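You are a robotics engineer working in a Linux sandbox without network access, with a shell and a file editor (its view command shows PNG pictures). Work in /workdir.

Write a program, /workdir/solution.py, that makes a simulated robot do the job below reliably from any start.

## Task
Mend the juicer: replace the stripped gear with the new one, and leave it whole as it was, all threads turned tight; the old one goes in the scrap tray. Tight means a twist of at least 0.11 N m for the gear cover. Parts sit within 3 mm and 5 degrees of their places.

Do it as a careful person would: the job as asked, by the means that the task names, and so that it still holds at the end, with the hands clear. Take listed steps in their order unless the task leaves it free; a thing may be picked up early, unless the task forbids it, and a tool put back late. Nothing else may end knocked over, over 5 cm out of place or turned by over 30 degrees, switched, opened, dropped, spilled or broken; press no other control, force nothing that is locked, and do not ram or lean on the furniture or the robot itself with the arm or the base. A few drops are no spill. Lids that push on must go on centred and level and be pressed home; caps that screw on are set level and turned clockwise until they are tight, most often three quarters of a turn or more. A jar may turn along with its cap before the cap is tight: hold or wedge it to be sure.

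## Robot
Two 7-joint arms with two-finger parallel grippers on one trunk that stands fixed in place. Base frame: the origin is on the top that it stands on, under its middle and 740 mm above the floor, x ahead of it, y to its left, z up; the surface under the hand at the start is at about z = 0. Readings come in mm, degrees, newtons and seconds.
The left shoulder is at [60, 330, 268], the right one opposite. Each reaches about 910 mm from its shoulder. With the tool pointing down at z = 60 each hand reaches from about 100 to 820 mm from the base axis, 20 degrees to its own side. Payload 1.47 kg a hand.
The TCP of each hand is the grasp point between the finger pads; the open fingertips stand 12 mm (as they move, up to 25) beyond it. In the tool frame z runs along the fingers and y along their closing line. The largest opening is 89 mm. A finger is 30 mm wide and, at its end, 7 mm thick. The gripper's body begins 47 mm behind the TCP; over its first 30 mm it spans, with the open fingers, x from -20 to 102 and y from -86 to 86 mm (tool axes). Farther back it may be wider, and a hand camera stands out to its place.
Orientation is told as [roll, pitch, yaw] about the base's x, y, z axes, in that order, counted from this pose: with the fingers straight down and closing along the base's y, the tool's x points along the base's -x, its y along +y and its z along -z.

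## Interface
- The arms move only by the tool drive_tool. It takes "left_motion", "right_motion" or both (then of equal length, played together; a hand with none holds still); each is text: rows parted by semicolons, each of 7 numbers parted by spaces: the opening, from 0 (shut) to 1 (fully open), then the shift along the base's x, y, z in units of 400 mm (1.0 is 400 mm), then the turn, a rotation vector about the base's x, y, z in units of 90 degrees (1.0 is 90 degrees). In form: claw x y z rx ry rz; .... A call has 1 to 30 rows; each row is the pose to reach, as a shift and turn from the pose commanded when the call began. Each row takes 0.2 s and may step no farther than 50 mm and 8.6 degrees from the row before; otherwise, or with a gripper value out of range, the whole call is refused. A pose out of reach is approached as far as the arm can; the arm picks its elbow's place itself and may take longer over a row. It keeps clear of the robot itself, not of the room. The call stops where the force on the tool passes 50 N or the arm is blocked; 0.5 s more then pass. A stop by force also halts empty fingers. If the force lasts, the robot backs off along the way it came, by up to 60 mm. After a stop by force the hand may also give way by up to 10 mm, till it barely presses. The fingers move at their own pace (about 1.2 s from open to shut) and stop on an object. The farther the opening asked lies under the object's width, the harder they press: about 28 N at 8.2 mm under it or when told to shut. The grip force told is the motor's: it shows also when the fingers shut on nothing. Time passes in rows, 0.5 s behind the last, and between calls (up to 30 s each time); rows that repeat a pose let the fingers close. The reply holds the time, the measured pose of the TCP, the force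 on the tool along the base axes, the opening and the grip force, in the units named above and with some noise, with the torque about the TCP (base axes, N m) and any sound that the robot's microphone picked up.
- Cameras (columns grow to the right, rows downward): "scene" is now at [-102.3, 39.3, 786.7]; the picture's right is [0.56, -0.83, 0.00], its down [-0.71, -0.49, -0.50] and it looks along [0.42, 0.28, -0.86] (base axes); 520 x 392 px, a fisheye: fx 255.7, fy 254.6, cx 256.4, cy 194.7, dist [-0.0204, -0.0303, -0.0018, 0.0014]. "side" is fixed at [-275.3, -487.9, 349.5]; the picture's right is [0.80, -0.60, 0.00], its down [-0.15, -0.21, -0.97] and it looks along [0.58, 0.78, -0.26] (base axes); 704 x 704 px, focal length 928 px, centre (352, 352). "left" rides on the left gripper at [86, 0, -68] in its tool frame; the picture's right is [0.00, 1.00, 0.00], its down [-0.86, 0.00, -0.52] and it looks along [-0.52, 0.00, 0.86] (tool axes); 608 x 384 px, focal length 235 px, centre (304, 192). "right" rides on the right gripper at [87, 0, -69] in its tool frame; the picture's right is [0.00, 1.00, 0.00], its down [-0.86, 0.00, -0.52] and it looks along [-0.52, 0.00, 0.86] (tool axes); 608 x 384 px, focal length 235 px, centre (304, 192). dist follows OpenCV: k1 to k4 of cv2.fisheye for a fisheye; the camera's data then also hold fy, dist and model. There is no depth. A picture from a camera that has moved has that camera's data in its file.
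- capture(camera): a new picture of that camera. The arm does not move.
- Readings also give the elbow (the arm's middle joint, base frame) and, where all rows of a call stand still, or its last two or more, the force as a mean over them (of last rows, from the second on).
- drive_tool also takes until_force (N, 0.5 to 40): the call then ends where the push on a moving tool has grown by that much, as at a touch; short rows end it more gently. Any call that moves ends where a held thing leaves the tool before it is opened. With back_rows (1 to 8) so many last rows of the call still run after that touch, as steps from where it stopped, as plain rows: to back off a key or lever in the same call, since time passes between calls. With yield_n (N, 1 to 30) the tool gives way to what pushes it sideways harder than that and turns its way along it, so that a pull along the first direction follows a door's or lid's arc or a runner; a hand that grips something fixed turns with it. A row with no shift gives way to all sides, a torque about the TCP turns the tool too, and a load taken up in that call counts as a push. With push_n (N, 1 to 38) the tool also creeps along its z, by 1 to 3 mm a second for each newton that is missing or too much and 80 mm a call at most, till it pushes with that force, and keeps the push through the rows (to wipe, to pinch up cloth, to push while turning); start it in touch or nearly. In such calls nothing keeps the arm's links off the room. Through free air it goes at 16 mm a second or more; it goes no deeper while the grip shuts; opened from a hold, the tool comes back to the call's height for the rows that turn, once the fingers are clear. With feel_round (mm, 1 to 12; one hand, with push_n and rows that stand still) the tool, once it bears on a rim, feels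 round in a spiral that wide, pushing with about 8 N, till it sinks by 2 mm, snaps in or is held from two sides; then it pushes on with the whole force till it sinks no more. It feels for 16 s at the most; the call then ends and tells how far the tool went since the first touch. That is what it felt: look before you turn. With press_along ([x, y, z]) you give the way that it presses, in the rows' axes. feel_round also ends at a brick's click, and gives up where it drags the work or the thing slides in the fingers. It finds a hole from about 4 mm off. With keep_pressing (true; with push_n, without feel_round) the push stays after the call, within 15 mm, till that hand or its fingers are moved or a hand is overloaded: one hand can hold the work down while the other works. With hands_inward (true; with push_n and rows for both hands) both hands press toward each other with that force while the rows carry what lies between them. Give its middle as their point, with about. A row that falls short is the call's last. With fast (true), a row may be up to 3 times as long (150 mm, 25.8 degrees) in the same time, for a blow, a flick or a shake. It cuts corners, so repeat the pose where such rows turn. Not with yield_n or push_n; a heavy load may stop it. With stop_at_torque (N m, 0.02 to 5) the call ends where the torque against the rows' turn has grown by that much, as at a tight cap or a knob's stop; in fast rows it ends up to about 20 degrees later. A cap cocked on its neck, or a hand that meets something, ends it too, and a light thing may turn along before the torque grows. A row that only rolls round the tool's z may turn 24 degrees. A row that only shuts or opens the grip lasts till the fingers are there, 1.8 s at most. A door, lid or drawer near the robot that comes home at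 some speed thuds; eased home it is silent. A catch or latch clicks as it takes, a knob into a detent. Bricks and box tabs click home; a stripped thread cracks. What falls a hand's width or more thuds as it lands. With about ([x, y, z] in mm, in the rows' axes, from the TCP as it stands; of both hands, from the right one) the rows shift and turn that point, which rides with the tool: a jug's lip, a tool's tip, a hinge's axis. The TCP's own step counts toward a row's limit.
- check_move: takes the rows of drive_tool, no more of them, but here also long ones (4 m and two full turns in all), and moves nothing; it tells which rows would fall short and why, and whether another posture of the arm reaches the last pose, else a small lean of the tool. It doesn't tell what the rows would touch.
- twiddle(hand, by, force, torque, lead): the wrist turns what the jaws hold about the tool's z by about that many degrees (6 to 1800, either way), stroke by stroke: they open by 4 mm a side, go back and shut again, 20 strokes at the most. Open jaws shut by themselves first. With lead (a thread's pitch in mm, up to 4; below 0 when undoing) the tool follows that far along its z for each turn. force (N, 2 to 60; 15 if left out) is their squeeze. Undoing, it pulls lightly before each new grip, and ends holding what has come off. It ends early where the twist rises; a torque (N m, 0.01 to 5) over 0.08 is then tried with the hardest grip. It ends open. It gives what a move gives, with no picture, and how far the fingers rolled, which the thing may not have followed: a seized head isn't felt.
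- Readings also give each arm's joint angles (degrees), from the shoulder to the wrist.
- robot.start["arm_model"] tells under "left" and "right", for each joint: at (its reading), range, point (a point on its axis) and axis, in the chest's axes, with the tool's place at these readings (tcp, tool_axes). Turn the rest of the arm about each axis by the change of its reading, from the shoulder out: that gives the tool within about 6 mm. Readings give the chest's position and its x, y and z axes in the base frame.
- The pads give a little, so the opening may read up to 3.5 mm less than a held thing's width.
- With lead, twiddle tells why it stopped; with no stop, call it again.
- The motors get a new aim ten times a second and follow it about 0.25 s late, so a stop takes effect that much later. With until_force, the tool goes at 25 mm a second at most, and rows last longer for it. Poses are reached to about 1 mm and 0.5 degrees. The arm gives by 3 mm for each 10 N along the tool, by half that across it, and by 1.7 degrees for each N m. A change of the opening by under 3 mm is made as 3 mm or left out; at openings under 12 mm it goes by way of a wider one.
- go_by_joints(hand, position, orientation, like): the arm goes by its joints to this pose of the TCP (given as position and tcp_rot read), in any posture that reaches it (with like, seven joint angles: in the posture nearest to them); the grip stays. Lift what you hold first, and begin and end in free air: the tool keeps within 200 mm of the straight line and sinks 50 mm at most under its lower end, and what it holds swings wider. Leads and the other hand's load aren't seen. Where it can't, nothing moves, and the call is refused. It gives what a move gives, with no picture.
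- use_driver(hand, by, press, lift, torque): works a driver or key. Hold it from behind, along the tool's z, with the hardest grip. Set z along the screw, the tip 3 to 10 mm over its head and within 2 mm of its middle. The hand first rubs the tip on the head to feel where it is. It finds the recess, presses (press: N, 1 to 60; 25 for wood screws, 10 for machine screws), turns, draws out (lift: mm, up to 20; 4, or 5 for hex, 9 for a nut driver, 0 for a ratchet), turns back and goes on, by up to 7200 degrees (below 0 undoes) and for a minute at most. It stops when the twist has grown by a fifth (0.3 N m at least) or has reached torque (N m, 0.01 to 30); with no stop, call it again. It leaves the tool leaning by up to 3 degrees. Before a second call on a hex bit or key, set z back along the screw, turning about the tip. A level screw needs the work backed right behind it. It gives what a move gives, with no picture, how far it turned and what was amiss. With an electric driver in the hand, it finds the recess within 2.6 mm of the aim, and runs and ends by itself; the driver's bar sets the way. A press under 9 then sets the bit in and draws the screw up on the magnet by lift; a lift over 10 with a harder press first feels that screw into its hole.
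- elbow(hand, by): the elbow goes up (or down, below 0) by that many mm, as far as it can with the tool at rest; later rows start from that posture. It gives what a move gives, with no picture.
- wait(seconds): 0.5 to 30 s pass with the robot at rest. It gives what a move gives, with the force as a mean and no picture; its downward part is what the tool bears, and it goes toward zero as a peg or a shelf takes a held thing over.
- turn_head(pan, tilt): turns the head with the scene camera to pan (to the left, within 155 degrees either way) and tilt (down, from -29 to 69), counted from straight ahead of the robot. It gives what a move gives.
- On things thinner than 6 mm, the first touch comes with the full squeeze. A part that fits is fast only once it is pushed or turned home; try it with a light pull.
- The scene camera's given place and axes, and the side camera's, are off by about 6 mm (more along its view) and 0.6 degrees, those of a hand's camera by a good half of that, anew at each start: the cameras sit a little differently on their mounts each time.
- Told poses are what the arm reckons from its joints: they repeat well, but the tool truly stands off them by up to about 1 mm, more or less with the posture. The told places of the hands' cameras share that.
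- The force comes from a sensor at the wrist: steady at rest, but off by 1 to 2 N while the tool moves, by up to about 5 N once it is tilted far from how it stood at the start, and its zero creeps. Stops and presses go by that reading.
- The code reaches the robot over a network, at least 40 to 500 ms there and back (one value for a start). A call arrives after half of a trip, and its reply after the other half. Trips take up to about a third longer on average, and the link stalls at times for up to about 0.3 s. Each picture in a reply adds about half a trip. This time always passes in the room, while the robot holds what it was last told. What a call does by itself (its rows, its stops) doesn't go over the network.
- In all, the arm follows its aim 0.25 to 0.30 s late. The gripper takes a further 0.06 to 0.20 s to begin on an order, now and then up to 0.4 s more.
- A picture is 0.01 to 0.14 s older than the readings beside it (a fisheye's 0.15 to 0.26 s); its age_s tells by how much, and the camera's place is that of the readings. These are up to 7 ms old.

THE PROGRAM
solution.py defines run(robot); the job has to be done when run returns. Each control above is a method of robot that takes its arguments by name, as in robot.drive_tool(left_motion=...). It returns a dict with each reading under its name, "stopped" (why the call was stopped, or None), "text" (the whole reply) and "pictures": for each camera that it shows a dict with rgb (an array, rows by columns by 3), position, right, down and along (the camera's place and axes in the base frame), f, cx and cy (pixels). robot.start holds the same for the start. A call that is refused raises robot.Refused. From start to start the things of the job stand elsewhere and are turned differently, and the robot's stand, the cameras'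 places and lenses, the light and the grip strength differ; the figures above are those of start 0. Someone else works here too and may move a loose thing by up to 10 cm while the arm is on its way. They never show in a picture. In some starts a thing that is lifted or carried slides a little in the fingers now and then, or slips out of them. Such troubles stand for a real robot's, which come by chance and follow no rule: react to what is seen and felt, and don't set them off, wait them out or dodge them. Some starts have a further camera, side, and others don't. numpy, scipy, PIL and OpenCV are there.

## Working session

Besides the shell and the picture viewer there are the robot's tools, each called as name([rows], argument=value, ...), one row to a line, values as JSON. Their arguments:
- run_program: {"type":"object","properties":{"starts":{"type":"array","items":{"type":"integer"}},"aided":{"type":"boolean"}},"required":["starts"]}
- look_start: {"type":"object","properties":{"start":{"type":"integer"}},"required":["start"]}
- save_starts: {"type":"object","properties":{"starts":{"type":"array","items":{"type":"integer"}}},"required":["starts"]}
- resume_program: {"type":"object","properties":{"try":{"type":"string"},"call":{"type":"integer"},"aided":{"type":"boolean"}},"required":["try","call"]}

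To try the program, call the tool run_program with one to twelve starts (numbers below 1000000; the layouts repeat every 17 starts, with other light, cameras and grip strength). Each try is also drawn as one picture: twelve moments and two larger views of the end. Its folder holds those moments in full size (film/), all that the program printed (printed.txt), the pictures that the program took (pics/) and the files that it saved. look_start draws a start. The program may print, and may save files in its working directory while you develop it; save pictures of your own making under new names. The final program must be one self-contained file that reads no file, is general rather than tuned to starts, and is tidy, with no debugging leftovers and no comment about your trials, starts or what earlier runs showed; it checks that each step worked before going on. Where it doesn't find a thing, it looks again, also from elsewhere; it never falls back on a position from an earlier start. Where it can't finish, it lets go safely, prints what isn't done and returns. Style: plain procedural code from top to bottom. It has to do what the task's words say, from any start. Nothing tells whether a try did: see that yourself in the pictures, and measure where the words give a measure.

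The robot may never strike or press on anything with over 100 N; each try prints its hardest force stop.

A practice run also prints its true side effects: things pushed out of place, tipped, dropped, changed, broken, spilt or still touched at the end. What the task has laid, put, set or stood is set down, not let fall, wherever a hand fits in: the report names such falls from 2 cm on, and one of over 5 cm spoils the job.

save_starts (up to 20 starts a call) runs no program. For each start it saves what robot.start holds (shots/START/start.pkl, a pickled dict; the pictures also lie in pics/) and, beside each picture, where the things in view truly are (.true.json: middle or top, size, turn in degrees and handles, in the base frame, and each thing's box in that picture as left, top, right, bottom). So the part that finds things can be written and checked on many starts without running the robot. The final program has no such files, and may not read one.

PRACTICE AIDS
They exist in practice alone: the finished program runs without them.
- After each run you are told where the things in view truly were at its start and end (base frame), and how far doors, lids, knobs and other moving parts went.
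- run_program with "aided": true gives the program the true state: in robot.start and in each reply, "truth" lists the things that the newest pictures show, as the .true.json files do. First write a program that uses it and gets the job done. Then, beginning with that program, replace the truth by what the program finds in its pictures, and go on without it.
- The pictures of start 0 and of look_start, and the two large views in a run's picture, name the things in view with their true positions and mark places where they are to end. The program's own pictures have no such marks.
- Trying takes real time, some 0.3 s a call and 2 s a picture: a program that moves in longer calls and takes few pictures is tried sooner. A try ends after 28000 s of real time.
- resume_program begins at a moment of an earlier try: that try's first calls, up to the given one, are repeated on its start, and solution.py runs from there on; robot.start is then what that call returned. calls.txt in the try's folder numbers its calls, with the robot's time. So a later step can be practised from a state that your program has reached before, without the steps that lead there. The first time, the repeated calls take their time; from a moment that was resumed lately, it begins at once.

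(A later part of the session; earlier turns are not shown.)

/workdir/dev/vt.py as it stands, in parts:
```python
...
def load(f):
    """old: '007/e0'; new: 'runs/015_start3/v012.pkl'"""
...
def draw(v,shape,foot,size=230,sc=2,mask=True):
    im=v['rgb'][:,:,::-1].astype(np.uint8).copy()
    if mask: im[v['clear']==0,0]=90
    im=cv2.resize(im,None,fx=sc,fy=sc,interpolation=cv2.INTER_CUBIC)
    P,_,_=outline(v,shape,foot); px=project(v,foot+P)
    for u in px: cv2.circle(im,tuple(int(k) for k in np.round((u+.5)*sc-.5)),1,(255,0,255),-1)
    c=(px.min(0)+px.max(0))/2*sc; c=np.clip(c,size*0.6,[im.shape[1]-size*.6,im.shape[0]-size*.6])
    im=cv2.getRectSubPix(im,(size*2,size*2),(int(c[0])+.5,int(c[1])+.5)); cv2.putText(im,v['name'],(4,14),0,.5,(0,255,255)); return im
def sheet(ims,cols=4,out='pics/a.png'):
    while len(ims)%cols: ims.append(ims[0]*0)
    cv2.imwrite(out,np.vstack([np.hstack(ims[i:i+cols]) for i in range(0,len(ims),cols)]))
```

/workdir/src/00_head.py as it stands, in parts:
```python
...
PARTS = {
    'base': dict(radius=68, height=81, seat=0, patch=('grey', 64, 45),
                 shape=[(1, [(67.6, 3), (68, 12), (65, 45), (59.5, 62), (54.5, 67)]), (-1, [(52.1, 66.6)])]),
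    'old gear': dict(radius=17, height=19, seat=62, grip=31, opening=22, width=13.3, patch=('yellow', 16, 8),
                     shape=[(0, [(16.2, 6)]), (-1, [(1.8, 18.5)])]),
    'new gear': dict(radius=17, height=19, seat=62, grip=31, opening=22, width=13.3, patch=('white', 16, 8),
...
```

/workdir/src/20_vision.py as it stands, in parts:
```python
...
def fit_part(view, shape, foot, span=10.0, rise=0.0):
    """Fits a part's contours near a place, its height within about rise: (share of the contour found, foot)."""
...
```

```bash
cd /workdir; cat > dev/lg.sh <<'E'
#!/bin/bash
# lg.sh run start [from-call] [lines]
f=/workdir/runs/$1_start$2/log.txt
sed -e "s/^ *//" -e "s/(\(left\|right\)_motion /(/" -e "s/, / /g" -e 's/-0\.0\b/0/g' -e 's/\.0\b//g' $f | grep -v '^< fit_part' | awk -v s="#${3:-1} " 'index($0,s)==1{p=1} p' | head -${4:-80} | cut -c1-${5:-210}
E
chmod +x dev/lg.sh; dev/lg.sh 015 0 1 200 190 | grep -v '^T .*planet'; tail -8 runs/015_start5/log.txt | cut -c1-200;  tail -12 runs/015_start16/log.txt | cut -c1-200
```

```text
#1 t2.2 drive ((6)) [388.3 420.4 580.4] [0 -0.1 0] F [0 -0.1 -0.1] M [0.01 -0.01 0] w 88.8 J7 161.7 
T juicer base [310 192 40] tilt 0 yaw -115 footz 0 
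T new gear [165 159 10] tilt 0 yaw -47 footz 0 
T juice jug [306 182 115] tilt 0 yaw -115 footz 89 
T strainer [310 192 147] tilt 0 yaw -115 footz 133 
T juicing cone [310 192 165] tilt 0 yaw -115 footz 139 
T gear cover [310 192 87] tilt 0 yaw -115 footz 62 
T scrap tray [185 -50 13] tilt 0 yaw -90 footz 0 
#2 t4.8 go_by ((hand left) (position (124.95 683.03 576.71)) (orientation (-4.99 -0.40 55.40)) (like (-150.00 5.00 74.62 52.00))) [124.8 683.1 577] [-5 -0.3 55.5] F [-0.2 -0.1 -0.2] M [0.02 
#3 capture v000
> calibrate jug
> examine jug 40 250.00
#4 check_move every row is in reach
#5 t7.1 drive ((7)) [307.4 198.3 249.6] [-0.2 0.1 0] F [-0.3 -0.3 0.4] M [0.05 -0.05 0] w 40.4 J7 -112.5 
#6 capture v001
< recognise jug [307.6 198.2 89] = [316.3 194.8 89] err [6.3 2.8]
< examine jug 40 250.00 = {..} 
#7 t8.4 drive ((2)) [316.3 194.8 250.2] [-0.2 0.1 0] F [-0.4 -0.3 0.2] M [0.04 -0.05 0] w 40.4 J7 -113.5 
#8 capture v002
#9 t12.4 drive ((15)) [316.2 195.2 249.5] [0 -0.1 -100.3] F [-0.2 -0.5 -0.5] M [0.07 -0.02 0] w 40.4 J7 -16.5 
#10 capture v003
#11 t14.9 drive ((8)) [343.4 217.2 320.7] [0.3 0 -49.9] F [-0.3 -0.1 0.2] M [0.01 -0.05 0] w 40.4 J7 -66.2 
#12 capture v004
#13 t18.1 drive ((11)) [328.4 161.6 320.2] [0.1 -0.1 20.2] F [-0.5 -0.4 -0.3] M [0.05 -0.07 0] w 40.4 J7 -135.9 
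#14 capture v005
#15 t19.9 drive ((4)) [316.3 195 249.9] [0 0.1 39.7] F [-0.5 -0.4 0] M [0.05 -0.07 0] w 40.4 J7 -151.9 
#16 capture v006
< calibrate jug = True [-4 -3.2 -5.7 0 0.3 0]
#17 capture v007
< handle_direction [311.3 191.6 89] = -115.57 
> search new gear 0
< search new gear 0 = [170 174.9 0] 
> search tray 0
< search tray 0 = [196.9 -34.4 0] 
> take_off cone
> grip cone
> examine cone 70 167.00
#18 capture v008
< recognise cone [311.3 191.6 139] = [311.2 191.3 139] err [1.2 -0.7]
< examine cone 70 167.00 = {..} 
#19 t22.1 drive ((3)) [311.1 191.5 215.3] [0 0.1 40.2] F [-0.1 -0.3 0] M [0.05 -0.02 0] w 70.5 J7 -151.8 
#20 t24.7 drive ((10) (until_force 4.00)) [311.1 191.5 166.3] [0 0.1 40.1] F [-0.5 -0.3 0.3] M [0.03 -0.07 0] w 70.5 J7 -151 
#21 t26.3 drive ((2)) [311.1 191.6 166.6] [0 0.1 40.2] F [-0.4 -0.2 0.4] M [0.02 -0.06 0] w 53.6 J7 -151 
> lift 
#22 t28.1 drive ((6)) [311.2 191.8 215.7] [0 0.1 40.2] F [-0.8 -0.3 -0.1] M [0.04 -0.12 -0.01] w 53.6 J7 -151.5 
H juicing cone in tool [0 0.3 1.7] tilt 0 footz 188
> put_aside 
#23 check_move every row is in reach
> set_down [425 85 28.1] 10.10 0.00
#24 t31.1 drive ((11)) [425.5 84.6 45.3] [0 -0.1 10] F [-0.4 0.1 -0.1] M [-0.01 -0.05 0] w 53.6 J7 -138.1 
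H juicing cone in tool [0.4 0.5 1.3] tilt 0 footz 18
#25 t33.8 drive ((11) (until_force 3.00)) [425.8 85.1 27.4] [0 -0.1 10.1] F [-0.2 -0.3 0.6] M [0.06 -0.05 0] w 53.6 J7 -137.8 
H juicing cone in tool [-0.4 0.9 1.4] tilt 0 footz 0
> let_go 0.00
#26 t35.2 drive ((2)) [425 84.3 27.3] [0 -0.1 10.1] F [-0.6 -0.3 0.5] M [0.03 -0.09 0] w 69.5 J7 -137.7 
H juicing cone in tool [-0.1 0.7 1.3] tilt 0 footz 0
#27 t37 drive ((6)) [424.8 84.6 113] [0 -0.1 10] F [0.3 0 -0.1] M [0 0.05 -0.01] w 69.5 J7 -138.4 
> examine cone 70 28.00
#28 capture v009
< recognise cone [425.8 85.1 0] = [424.9 84.2 0] err [-0.1 -0.8]
< examine cone 70 28.00 = {..} 
> take_off jug
> grip jug
> over_handle 
#29 check_move every row is in reach
#30 t41.6 drive ((19)) [289.8 146.6 249.9] [0.1 -0.1 -115.9] F [-0.7 -0.4 0.4] M [0.06 -0.1 0] w 35.6 J7 0.7 
#31 capture v010
T drive gear [310 192 122] tilt 0 yaw -115 footz 70 
< recognise jug [311.3 191.6 89] = [311 192.2 89] err [1 0.2]
< handle_direction [311 192.2 89] = -115.15 
< over_handle  = ([274.5 114.4 134] -115.23) 
#32 t43.4 drive ((5)) [274.5 113.7 204.3] [0.1 -0.2 -115.3] F [-0.2 -0.3 0.1] M [0.03 -0.04 0] w 35.6 J7 0 
#33 t47 drive ((15) (until_force 4.00)) [275.3 114.4 133.9] [0.1 -0.2 -115.3] F [-0.5 0.5 0.2] M [-0.07 -0.07 0] w 35.6 J7 -0.4 
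#34 t48 drive ((2)) [275.2 114.4 133.9] [0.1 -0.2 -115.3] F [-0.5 -0.1 0.2] M [0 -0.04 0.01] w 10.8 J7 -0.4 
> lift 
#35 t50.6 drive ((10)) [274.5 114.1 232.6] [-0.1 0 -115.3] F [-0.2 -0.2 -1.6] M [-0.08 0.02 0] w 10.8 J7 -0.5 
H juice jug in tool [74.8 -0.5 18.6] tilt 0 footz 188
H strainer in tool [85.6 -1.2 -13.4] tilt 0 footz 232
> put_aside 
#36 check_move every row is in reach
> set_down [328.4 -97.6 45.1] -115.28 0.00
#37 t54.2 drive ((13)) [327.9 -98.4 62.8] [-0.1 0 -115.3] F [-0.3 0 -1.3] M [-0.12 0.01 0] w 10.8 J7 -23 
H juice jug in tool [74.2 -0.7 18.8] tilt 0 footz 18
H strainer in tool [85.4 -0.5 -13.2] tilt 0 footz 62
#38 t56.8 drive ((11) (until_force 3.00)) [328.3 -97.3 45.2] [-0.1 0 -115.3] F [-0.5 -0.3 -1.5] M [-0.07 -0.03 0] w 10.8 J7 -24.1 
H juice jug in tool [74.4 -0.1 19.2] tilt 0 footz 0
H strainer in tool [85.1 -0.8 -12.8] tilt 0 footz 44
> let_go 0.00
#39 t58.4 drive ((2)) [328.5 -97.2 45.1] [-0.1 0 -115.3] F [-0.6 -0.7 0.3] M [0.1 -0.09 0] w 36 J7 -24.1 
H juice jug in tool [74.2 -0.2 19.1] tilt 0 footz 0
H strainer in tool [85 -0.9 -12.9] tilt 0 footz 44
#40 t60.4 drive ((7)) [328.3 -97.7 160.8] [-0.1 0.1 -115.3] F [-0.6 -0.2 -0.2] M [0.02 -0.08 0] w 36 J7 -20.6 
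> examine jug 36 45.00
#41 check_move every row is in reach
#42 t61.8 drive ((4)) [364.6 -19.1 160.3] [-0.1 0 -115.3] F [-0.1 -0.1 0.5] M [0.01 -0.02 0] w 36 J7 -19 
#43 capture v011
< recognise jug [364.9 -19.7 0] = [364.9 -19.6 0] err [0.9 0.4]
< examine jug 36 45.00 = {..} 
> take_off cover
> grip cover
> examine cover 54 128.50
#44 check_move every row is in reach
#45 t66.3 drive ((18)) [311.7 191.7 218.7] [-0.2 0.1 0.1] F [-0.3 -0.4 0.1] M [0.05 -0.05 0] w 54 J7 -114.7 
#46 capture v012
< recognise cover [311.3 191.6 62] = [311.3 191.6 62] err [1.3 -0.4]
< examine cover 54 128.50 = {..} 
#47 t67.5 drive ((2)) [311.3 191.3 201.9] [-0.2 0.1 0.1] F [-0.4 -0.5 0.1] M [0.07 -0.06 0] w 54 J7 -114.5 
#48 t71 drive ((15) (until_force 4.00)) [311.2 191.5 127.7] [-0.2 0.1 0.1] F [-0.7 -0.1 0.3] M [0.02 -0.11 0] w 54 J7 -113.8 
#49 t72.6 drive ((2)) [311 191.3 128.1] [0.2 -0.1 0] F [-0.5 -0.8 0] M [0.12 -0.06 -0.02] w 38.7 J7 -113.8 
> unscrew 
> stroke_range [311.2 191.5 128.2] 54
#50 check_move every row is in reach
#51 check_move every row is in reach
< stroke_range [311.2 191.5 128.2] 54 = (-194.96 0.04) 
> regrip_cover -194.96
#52 t73.7 drive ((2)) [311 191.4 128] [0.2 -0.1 0] F [-0.4 -0.6 0] M [0.08 -0.06 0] w 54 J7 -113.8 
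H gear cover in tool [1.1 0.5 41] tilt 0 footz 62
#53 t74.5 drive ((1)) [311 191.4 128] [0.2 -0.1 0] F [-0.3 -0.8 -0.1] M [0.11 -0.04 0] w 54 J7 -113.8 
#54 t76.9 drive ((8)) [311.1 191.8 128.1] [0 0 -173.5] F [-0.6 -0.7 0.4] M [0.09 -0.09 0] w 54 J7 49.2 
#55 t77.9 drive ((2)) [311.6 191.9 129.3] [-0.1 0 165.2] F [0 -0.5 0.2] M [0.07 0 0] w 54 J7 68.5 
#56 capture v013
#57 t79 drive ((2)) [311.6 191.7 129.1] [0 0 165.3] F [0.1 -0.5 0.3] M [0.07 0.02 0] w 54 J7 68.4 
#58 t81.4 drive ((2)) [311.3 191.6 127.9] [0 0 165.3] F [-0.2 0.2 0.2] M [0 -0.08 0] w 38.4 J7 68.3 
#59 t86.6 drive ((23) (stop_at_torque 0.80)) [311.2 191.4 129.4] [0.1 0 -22.5] F [-0.5 0.1 -0.3] M [0.02 -0.07 0] w 37.6 J7 -93 
H gear cover in tool [1.3 0 41.4] tilt 0 footz 64
#60 t88 drive ((4) (stop_at_torque 0.80)) [311.2 191.4 129.6] [0 0 0] F [1 0 -2.8] M [0.07 -0.02 0.02] w 37.6 J7 -114 
H gear cover in tool [1.2 0.6 41.6] tilt 0 footz 64
> regrip_cover -194.96
#61 t90.2 drive ((2)) [311.2 192.5 129.8] [0 0 0] F [-0.2 -0.3 0.1] M [0.04 -0.03 0] w 54 J7 -113.9 
H gear cover in tool [1.2 -0.5 41.8] tilt 0 footz 64
#62 t91 drive ((1)) [311 192.5 128.8] [0 0 0] F [-0.6 -0.2 0] M [0.02 -0.1 0] w 54 J7 -113.9 
#63 t93.2 drive ((8)) [311.1 192.2 129.3] [-0.1 0 -173.6] F [-0.5 -0.2 0.1] M [0.02 -0.08 -0.01] w 54 J7 48.8 
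#64 t94.2 drive ((2)) [311.1 192.1 129.1] [-0.1 0 165.2] F [-0.5 0 0.4] M [0 -0.07 0] w 54 J7 68.7 
#65 capture v014
#66 t95.4 drive ((2)) [311.2 192 129] [-0.1 0 165.3] F [-0.4 -0.1 0.5] M [0 -0.07 0] w 54 J7 68.6 
#67 t97 drive ((2)) [311.1 191.7 129.1] [0 -0.1 165.3] F [-2.5 -3.1 1.6] M [0.08 -0.08 -0.02] w 38.7 J7 68.6 
#68 t102.2 drive ((23) (stop_at_torque 0.80)) [311.1 191.6 130.2] [0 0.1 -22.6] F [-0.8 -0.9 0.1] M [0.04 -0.06 0] w 38.7 J7 -92.9 
H gear cover in tool [1.1 -0.1 40.2] tilt 0 footz 65
#69 t103.6 drive ((4) (stop_at_torque 0.80)) [311.1 191.7 130.4] [-0.1 0.2 0] F [-2.2 -3 1.2] M [0.03 -0.1 -0.04] w 38.7 J7 -114.1 
H gear cover in tool [1 0.4 40.4] tilt 0 footz 65
> regrip_cover -194.96
#70 t104.6 drive ((2)) [311.6 192.3 130.6] [-0.1 0.2 0] F [-0.3 -0.1 -0.1] M [0 -0.05 -0.01] w 54 J7 -114.1 
H gear cover in tool [1.5 -0.2 40.6] tilt 0 footz 65
#71 t105.4 drive ((1)) [311.2 191.8 128.1] [0.1 -0.1 0] F [-0.6 -0.6 0.1] M [0.09 -0.09 0] w 54 J7 -113.8 
#72 t107.7 drive ((8)) [311.6 191.9 128.1] [0.3 -0.1 -173.4] F [-0.4 -0.6 -0.3] M [0.08 -0.05 -0.01] w 54 J7 48.7 
#73 t108.7 drive ((2)) [311.3 192.3 128.4] [0.1 -0.1 164.9] F [-0.2 -0.4 0.3] M [0.05 -0.03 -0.01] w 54 J7 69.2 
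#74 capture v015
#75 t109.8 drive ((2)) [311.3 192.3 128.4] [0.1 -0.1 165] F [0 -0.4 0.2] M [0.06 -0.01 -0.01] w 54 J7 69.1 
#76 t111.4 drive ((2)) [311.1 191.7 128.6] [0.2 0.1 165] F [-0.4 -0.5 0.3] M [0.02 -0.09 -0.01] w 37.6 J7 69.3 
#77 t116.6 drive ((23) (stop_at_torque 0.80)) [311.3 192.2 129.9] [0.1 -0.1 -27.2] F [-0.8 -1.9 0.5] M [0.07 -0.03 -0.01] w 37.6 J7 -88.1 
H gear cover in tool [0.2 -0.4 38.9] tilt 0 footz 67
#78 t117.6 drive ((2) (stop_at_torque 0.80)) [311.4 192 129.8] [0.1 -0.1 -19.9] F [0.3 -0.4 -0.1] M [0.02 0.03 -0.02] w 37.6 J7 -94.9 
H gear cover in tool [0.4 -0.2 38.8] tilt 0 footz 67
#79 t119.6 drive ((7) (until_force 3.00)) [311.3 191.7 136.3] [0.1 -0.1 -19.9] F [-0.3 -0.7 -0.7] M [0.1 -0.05 -0.01] w 37.6 J7 -94.9 
H gear cover in tool [0.5 0.1 38.3] tilt 0 footz 73
> lift 
#80 t121 drive ((11)) [311.3 191.9 185.4] [-0.1 0.2 -19.9] F [-0.2 -0.1 0.7] M [0.01 -0.04 -0.02] w 12.7 J7 -95.1 stopped in row 5 (right hand): the held thing left the tool; the commanded p
H gear cover in tool [0.9 -0.2 94.4] tilt 0 footz 67
!! Trouble('the cover left the fingers')
         #19 t26.3 drive ((left_motion 5)) [336.3, -193.7, 359.8] [0.1, 0.0, 100.1] F [0.2, -0.2, 0.3] M [0.02, 0.03, 0.01] w 39.9 J7 -16.2 
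         #20 capture v009
            < fit_part [334.8 -194.4 139.0] 12.00 = (0.31 [321.4 -182.6 139.0]) 
            < fit_part [334.8 -191.1 139.0] 12.00 = (0.34 [327.5 -179.2 139.0]) 
            < fit_part [179.5 -305.8 139.0] 12.00 = (0.23 [168.1 -317.2 139.0]) 
            < fit_part [348.3 -258.6 139.0] 12.00 = (0.24 [339.5 -247.2 139.0]) 
         < recognise cone [334.8 -194.4 139.0] 200 = None 
      !! Trouble('the cone is not where it was')
         < fit_part [135.6 -30.4 0.0] 12.00 = (0.32 [125.5 -37.3 0.0]) 
      < recognise drive gear [155.1 41.1 0.0] = None 
      #119 t194.2 drive ((right_motion 5)) [154.9, 40.9, 258.9] [0.1, 0.1, -114.6] F [-0.1, 0.0, -0.3] M [-0.01, -0.01, 0.01] w 35.6 J7 -2.6 
      #120 capture v026
         < fit_part [155.1 41.1 0.0] 12.00 = (0.61 [155.0 40.9 0.0]) 
         < fit_part [155.1 41.1 0.0] 12.00 = (0.61 [155.0 40.9 0.0]) 
         < fit_part [25.1 24.8 0.0] 12.00 = (0.39 [25.7 15.8 0.0]) 
         < fit_part [-43.2 18.3 0.0] 12.00 = (0.42 [-40.7 24.3 0.0]) 
      < recognise drive gear [155.1 41.1 0.0] 200 = [155.0 40.9 0.0] err [-0.0 0.9]
      #121 check_move every row is in reach
      #122 t196.9 drive ((right_motion 5)) [154.5, 40.5, 149.1] [0.1, 0.0, -114.6] F [0.0, 0.4, -0.1] M [-0.05, 0.01, 0.01] w 35.6 J7 0.4 
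   !! Trouble('the drive gear does not stand where it was put')
```

```bash
cd /workdir; cat > dev/t4.py <<'E'
exec(open('dev/vt.py').read())
ims=[]
for f,n in [('015_start5/v008','cone'),('015_start5/v009','cone'),('015_start0/v008','cone'),('015_start0/v009','cone'),('015_start16/v025','drive gear'),('015_start16/v026','drive gear'),('015_start16/v023','drive gear'),('015_start16/v024','drive gear')]:
    v=load('runs/'+f+'.pkl'); p=v['dev']['places'][n]; print(f,fit_part(v,PARTS[n]['shape'],p,3)); ims.append(draw(v,PARTS[n]['shape'],p))
sheet(ims)
E
python dev/t4.py
```

```text
015_start5/v008 (np.float64(0.4594594594594595), array([ 334.74276276, -194.78420401,  139.00002088]))
015_start5/v009 (np.float64(0.4489795918367347), array([ 334.66053301, -194.45253743,  139.00000583]))
015_start0/v008 (np.float64(0.8243243243243243), array([311.23247016, 191.3378483 , 138.99987968]))
015_start0/v009 (np.float64(0.9041095890410958), array([ 4.24887671e+02,  8.42429494e+01, -1.73398829e-04]))
015_start16/v025 (np.float64(0.4722222222222222), array([1.54919814e+02, 4.02652693e+01, 4.56479130e-04]))
015_start16/v026 (np.float64(0.6060606060606061), array([1.54982641e+02, 4.08824534e+01, 3.08290719e-04]))
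015_start16/v023 (np.float64(0.4722222222222222), array([1.54950668e+02, 4.01704085e+01, 3.92664018e-04]))
015_start16/v024 (np.float64(0.6060606060606061), array([1.55048574e+02, 4.10782703e+01, 2.31625747e-04]))
```

View /workdir/pics/a.png

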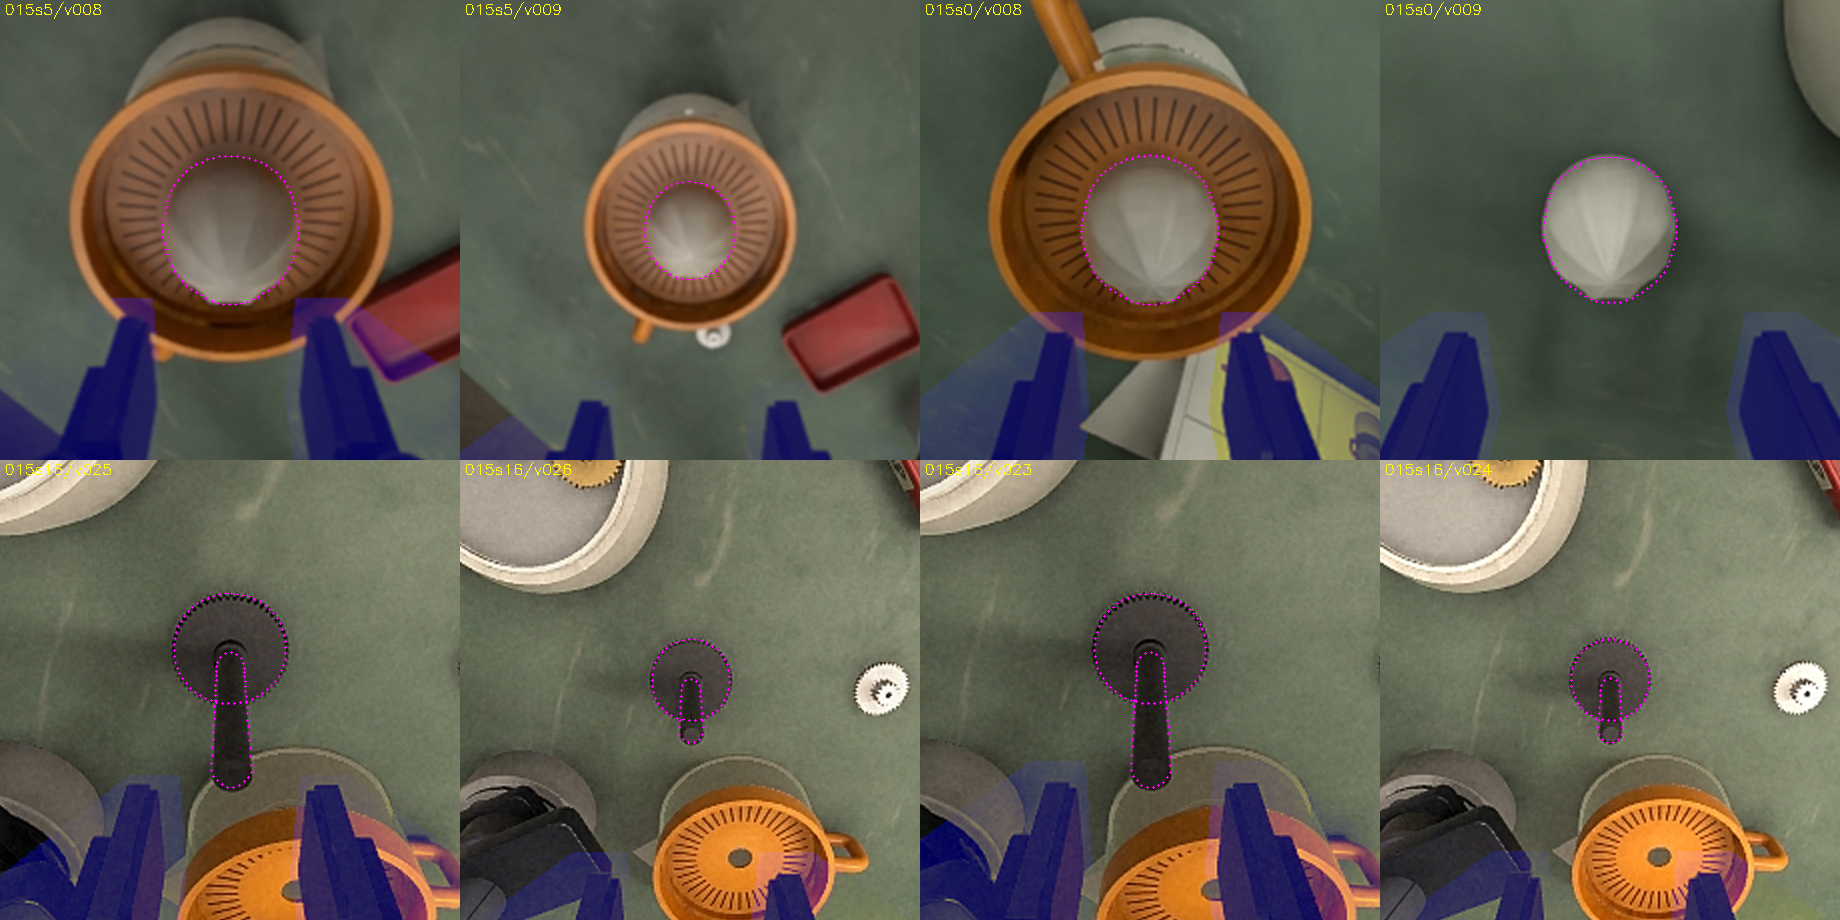

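```bash
cd /workdir && cat build.sh && wc -l src/*.py dev/*.py && cat src/00_head.py src/10_motion.py
```

```text
#!/bin/bash
cd /workdir; cat src/*.py > solution.py; [ "$1" = final ] || cat dev/hooks.py >> solution.py; python -m pyflakes solution.py 2>/dev/null | head; python -c "import ast;ast.parse(open('solution.py').read())"; wc -l solution.py
   81 src/00_head.py
  145 src/10_motion.py
  178 src/20_vision.py
  218 src/30_room.py
  214 src/40_finding.py
  367 src/50_job.py
   19 dev/col.py
   13 dev/col2.py
   37 dev/dims.py
   28 dev/e1.py
   19 dev/e10.py
   33 dev/e11.py
   30 dev/e12.py
   27 dev/e13.py
   29 dev/e2.py
   32 dev/e3.py
   17 dev/e4.py
   25 dev/e5.py
   42 dev/e6.py
   38 dev/e7.py
   11 dev/e8.py
   11 dev/e9.py
   76 dev/hooks.py
   76 dev/lib0.py
   19 dev/mont.py
   19 dev/t1.py
   22 dev/t2.py
    8 dev/t3.py
    5 dev/t4.py
   25 dev/unwrap.py
   25 dev/vt.py
 1889 total
"""Mends the juicer: takes it apart, swaps the stripped gear for the new one and builds it up again.

Lengths are in mm, angles in degrees, places in the robot's base frame. A part's place is that of its
foot: the middle of its underside.
"""
import cv2
import numpy as np
from scipy import ndimage
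from scipy.optimize import least_squares
from scipy.spatial.transform import Rotation

# seat: height of the foot on the juicer. grip: height of the TCP over the foot. opening and width: the
# fingers before and after they shut. patch: colour, radius and height of the part seen from above.
# shape: contours as (sign, rings); each is the outline of its rings (radius, height), and the sign
# tells whether it is lighter (1) or darker (-1) than what lies around it.
PARTS = {
    'base': dict(radius=68, height=81, seat=0, patch=('grey', 64, 45),
                 shape=[(1, [(67.6, 3), (68, 12), (65, 45), (59.5, 62), (54.5, 67)]), (-1, [(52.1, 66.6)])]),
    'old gear': dict(radius=17, height=19, seat=62, grip=31, opening=22, width=13.3, patch=('yellow', 16, 8),
                     shape=[(0, [(16.2, 6)]), (-1, [(1.8, 18.5)])]),
    'new gear': dict(radius=17, height=19, seat=62, grip=31, opening=22, width=13.3, patch=('white', 16, 8),
                     shape=[(1, [(16.2, 6)]), (-1, [(1.8, 18.5)])]),
    'drive gear': dict(radius=27, height=104, seat=70, grip=62, opening=36, width=12, patch=('dark', 26, 6),
                       shape=[(0, [(26.5, 0), (26, 7)]), (-1, [(6, 20), (6, 99), (4, 103)])]),
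    'cover': dict(radius=59, height=49, seat=62, grip=64, opening=54, width=38.7, patch=('grey', 59, 20),
                  shape=[(0, [(59.1, 25.8)]), (-1, [(6.8, 49)])]),
    'jug': dict(radius=62, height=72, seat=89, grip=45, opening=36, width=10.8, patch=('orange', 61, 66),
                shape=[(0, [(61.5, 52), (61.4, 71.8)]), (-1, [(57.2, 70.8)])]),
    'cone': dict(radius=27, height=52, seat=139, grip=28, opening=70, width=54, patch=('white', 27, 18),
                 shape=[(1, [(27.4, 1), (27.1, 16), (23.7, 28), (16.6, 40), (7.8, 49), (1, 52)])]),
    'tray': dict(radius=72, height=25, patch=('red', 55, 14)),
}
SMALL_GEARS = ('old gear', 'new gear')
TRAY_FLOOR = 4.0
BORE_HEIGHT = 18.6
PINION_ANGLE = 37.3         # round the juicer's axis from that pin to the motor's pinion
HANDLE_GRIP = 86.0          # from the jug's axis to where its handle is held
PIN_RADIUS = 34.0           # from the juicer's axis to the small gear's pin
COVER_GRIP = 128.5          # lowest TCP at the cover's knob that keeps the palm off the shaft
THREAD_LEAD = 3.0
THREAD_TURN = 540.0
TIGHTEN_TO = 0.16           # N m
FULL_OPENING = 88.8
SHOULDER = {'left': np.array([60.0, 330.0, 0.0]), 'right': np.array([60.0, -330.0, 0.0])}
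INWARD = {'left': -1, 'right': 1}
LEVELS = (0, 30, 55, 85, 120, 165, 220, 280)
CELL = 5.0

NOW = {}        # the robot, its newest readings and the hand at work
AIM = {}        # for each hand: the commanded place, orientation, unwound yaw and opening
MOUNT = {}      # for each camera: its offset and turn on its mount
ROOM = {}       # what is known of the free space over the table
PLACES = {}     # for each thing: where its foot was last seen or put
HELD = {}       # the part in the hand and its foot in tool axes


class Trouble(Exception):
    """A step did not work."""


def wrap(angle):
    return (angle + 180) % 360 - 180


def heading(angle):
    return np.array([np.cos(np.radians(angle)), np.sin(np.radians(angle)), 0.0])


def bearing(start, end):
    offset = np.asarray(end) - start
    return np.degrees(np.arctan2(offset[..., 1], offset[..., 0]))


def apart(one, other):
    return np.linalg.norm((np.asarray(one) - other)[..., :2], axis=-1)


def at_height(place, z):
    return np.array([place[0], place[1], z], float)


# ---------------------------------------------------------------- arms

def order(control, **arguments):
    """Calls a control of the robot and keeps its readings."""
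    reply = getattr(NOW['robot'], control)(**arguments)
    NOW.update({key: value for key, value in reply.items() if key.startswith(('left_', 'right_', 'head'))})
    return reply


def orientation(roll, pitch, yaw):
    return Rotation.from_euler('xyz', [roll, pitch, yaw], degrees=True).as_matrix() @ np.diag([-1.0, 1.0, -1.0])


def tool_pose(hand):
    return np.array(NOW[hand + '_position'], float), orientation(*NOW[hand + '_tcp_rot'])


def fingertip(opening):
    """How far the fingertips stand beyond the TCP."""
    return np.sqrt(55 ** 2 - (opening / 2 - 9) ** 2) - 30


def trust_readings(hand, share=1.0):
    """Moves the hand's commanded pose, as this program reckons it, toward the measured one."""
    aim = AIM[hand]
    place, turn = tool_pose(hand)
    slip = Rotation.from_matrix(turn @ aim['turn'].T).as_rotvec()
    aim['place'] = aim['place'] + share * (place - aim['place'])
    aim['turn'] = Rotation.from_rotvec(share * slip).as_matrix() @ aim['turn']
    aim['yaw'] += share * wrap(NOW[hand + '_tcp_rot'][2] - aim['yaw'])


def wrist_angle(hand, place, yaw):
    """About where the last joint stands with the tool at this place and yaw."""
    swing = wrap(bearing(SHOULDER[hand], place) - bearing(SHOULDER[hand], AIM[hand]['place']))
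    return wrap(INWARD[hand] * NOW[hand + '_joint angles'][6] + swing - yaw + AIM[hand]['yaw'])


def unwound(hand, place, yaw):
    """The same yaw, counted so that the wrist gets there within its range."""
    swing = wrap(bearing(SHOULDER[hand], place) - bearing(SHOULDER[hand], AIM[hand]['place']))
    return AIM[hand]['yaw'] + INWARD[hand] * NOW[hand + '_joint angles'][6] + swing - wrist_angle(hand, place, yaw)


def steps_through(hand, stops, pace, turn_pace):
    """Cuts the way through these (place, yaw) into steps of at most that many mm and degrees."""
    place, yaw = AIM[hand]['place'], AIM[hand]['yaw']
    steps = []
    for next_place, next_yaw in stops:
        count = int(np.ceil(max(np.linalg.norm(next_place - place) / pace, abs(next_yaw - yaw) / turn_pace) - 0.01))
        steps += [(place + (next_place - place) * i / count, yaw + (next_yaw - yaw) * i / count)
                  for i in range(1, count + 1)]
        place, yaw = next_place, next_yaw
    return steps or [(place, yaw)]


def motion_rows(hand, steps, opening):
    aim = AIM[hand]
    rows = []
    for place, yaw in steps:
        turn = Rotation.from_matrix(orientation(0, 0, yaw) @ aim['turn'].T).as_rotvec(degrees=True)
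        numbers = np.r_[min(opening / FULL_OPENING, 1), (place - aim['place']) / 400, turn / 90]
        rows.append(' '.join('%.5f' % number for number in numbers))
    return {hand + '_motion': '; '.join(rows)}


def drive(stops, opening=None, pace=35.0, turn_pace=7.5, settle=1, **options):
    """Moves the working hand through these (place, yaw), fingers down. Gives why it stopped short, or None."""
    hand = NOW['hand']
    aim = AIM[hand]
    aim['opening'] = aim['opening'] if opening is None else opening
    steps = steps_through(hand, stops, pace, turn_pace)
    steps += steps[-1:] * settle
    while steps:
        count = min(len(steps), 30)
        while abs(steps[count - 1][1] - aim['yaw']) > 175:
            count -= 1
        reply = order('drive_tool', **motion_rows(hand, steps[:count], aim['opening']), **options)
        (place, yaw), steps = steps[count - 1], steps[count:]
        reached = tool_pose(hand)[0]
        short = 'out of reach' in reply['text'] and (
            np.linalg.norm(reached - place) > 3 or abs(wrap(NOW[hand + '_tcp_rot'][2] - yaw)) > 3)
        if reply['stopped'] and 'until_force' in options:
            aim.update(place=at_height(place, reached[2]), turn=orientation(0, 0, yaw), yaw=yaw)
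            if apart(reached, place) > 3:
                trust_readings(hand)
        elif reply['stopped'] or short or 'feel_round' in options:
            trust_readings(hand)
        else:
            aim.update(place=place, turn=orientation(0, 0, yaw), yaw=yaw)
            if 'push_n' in options:
                aim['place'] = at_height(place, reached[2])
            trust_readings(hand, 0.25)
        if reply['stopped'] or short:
            return reply['stopped'] or 'out of reach'
    return None


def set_height(z, **options):
    aim = AIM[NOW['hand']]
    return drive([(at_height(aim['place'], z), aim['yaw'])], **options)


def feel_down(z, pace=2.5, force=3.0):
    """Lowers the hand to z, or till it touches something. Gives why it stopped, or None."""
    return set_height(z, pace=pace, until_force=force, settle=0)


def set_fingers(opening):
    set_height(AIM[NOW['hand']]['place'][2], opening=opening)
    return NOW[NOW['hand'] + '_width']


def hand_height():
    return NOW[NOW['hand'] + '_position'][2]


def first_refused(stops, opening):
    """The number of the first of these stops that the arm would not get to, or None."""
    hand = NOW['hand']
    steps = steps_through(hand, stops, 1e4, 80)
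    aim = AIM[hand]
    rows = ['%.4f %.5f %.5f %.5f 0 0 %.5f' % (min(opening / FULL_OPENING, 1), *(place - aim['place']) / 400,
                                              (yaw - aim['yaw']) / 90) for place, yaw in steps]
    text = order('check_move', **{hand + '_motion': '; '.join(rows)})['text']
    if 'fall short' not in text:
        return None
    row = int(text.split('row ')[1].replace(',', ' ').split()[0])
    return next((i for i in range(len(stops)) if len(steps_through(hand, stops[:i + 1], 1e4, 80)) >= row), 0)


def go_to_posture(hand, joints):
    """Brings an arm into a posture by its joints."""
    model = NOW['arm_model'][hand]
    place, turn = np.array(model['tcp'], float), np.array(model['tool_axes'], float).T
    for i in reversed(range(7)):
        axis = np.array(model['axis'][i]) / np.linalg.norm(model['axis'][i])
        swing = Rotation.from_rotvec(axis * (joints[i] - model['at'][i]), degrees=True).as_matrix()
        place, turn = model['point'][i] + swing @ (place - model['point'][i]), swing @ turn
    angles = Rotation.from_matrix(turn @ orientation(0, 0, 0)).as_euler('xyz', degrees=True)
    order('go_by_joints', hand=hand, position=(place + NOW['chest position']).tolist(),
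          orientation=angles.tolist(), like=[float(angle) for angle in joints])
    trust_readings(hand)
```

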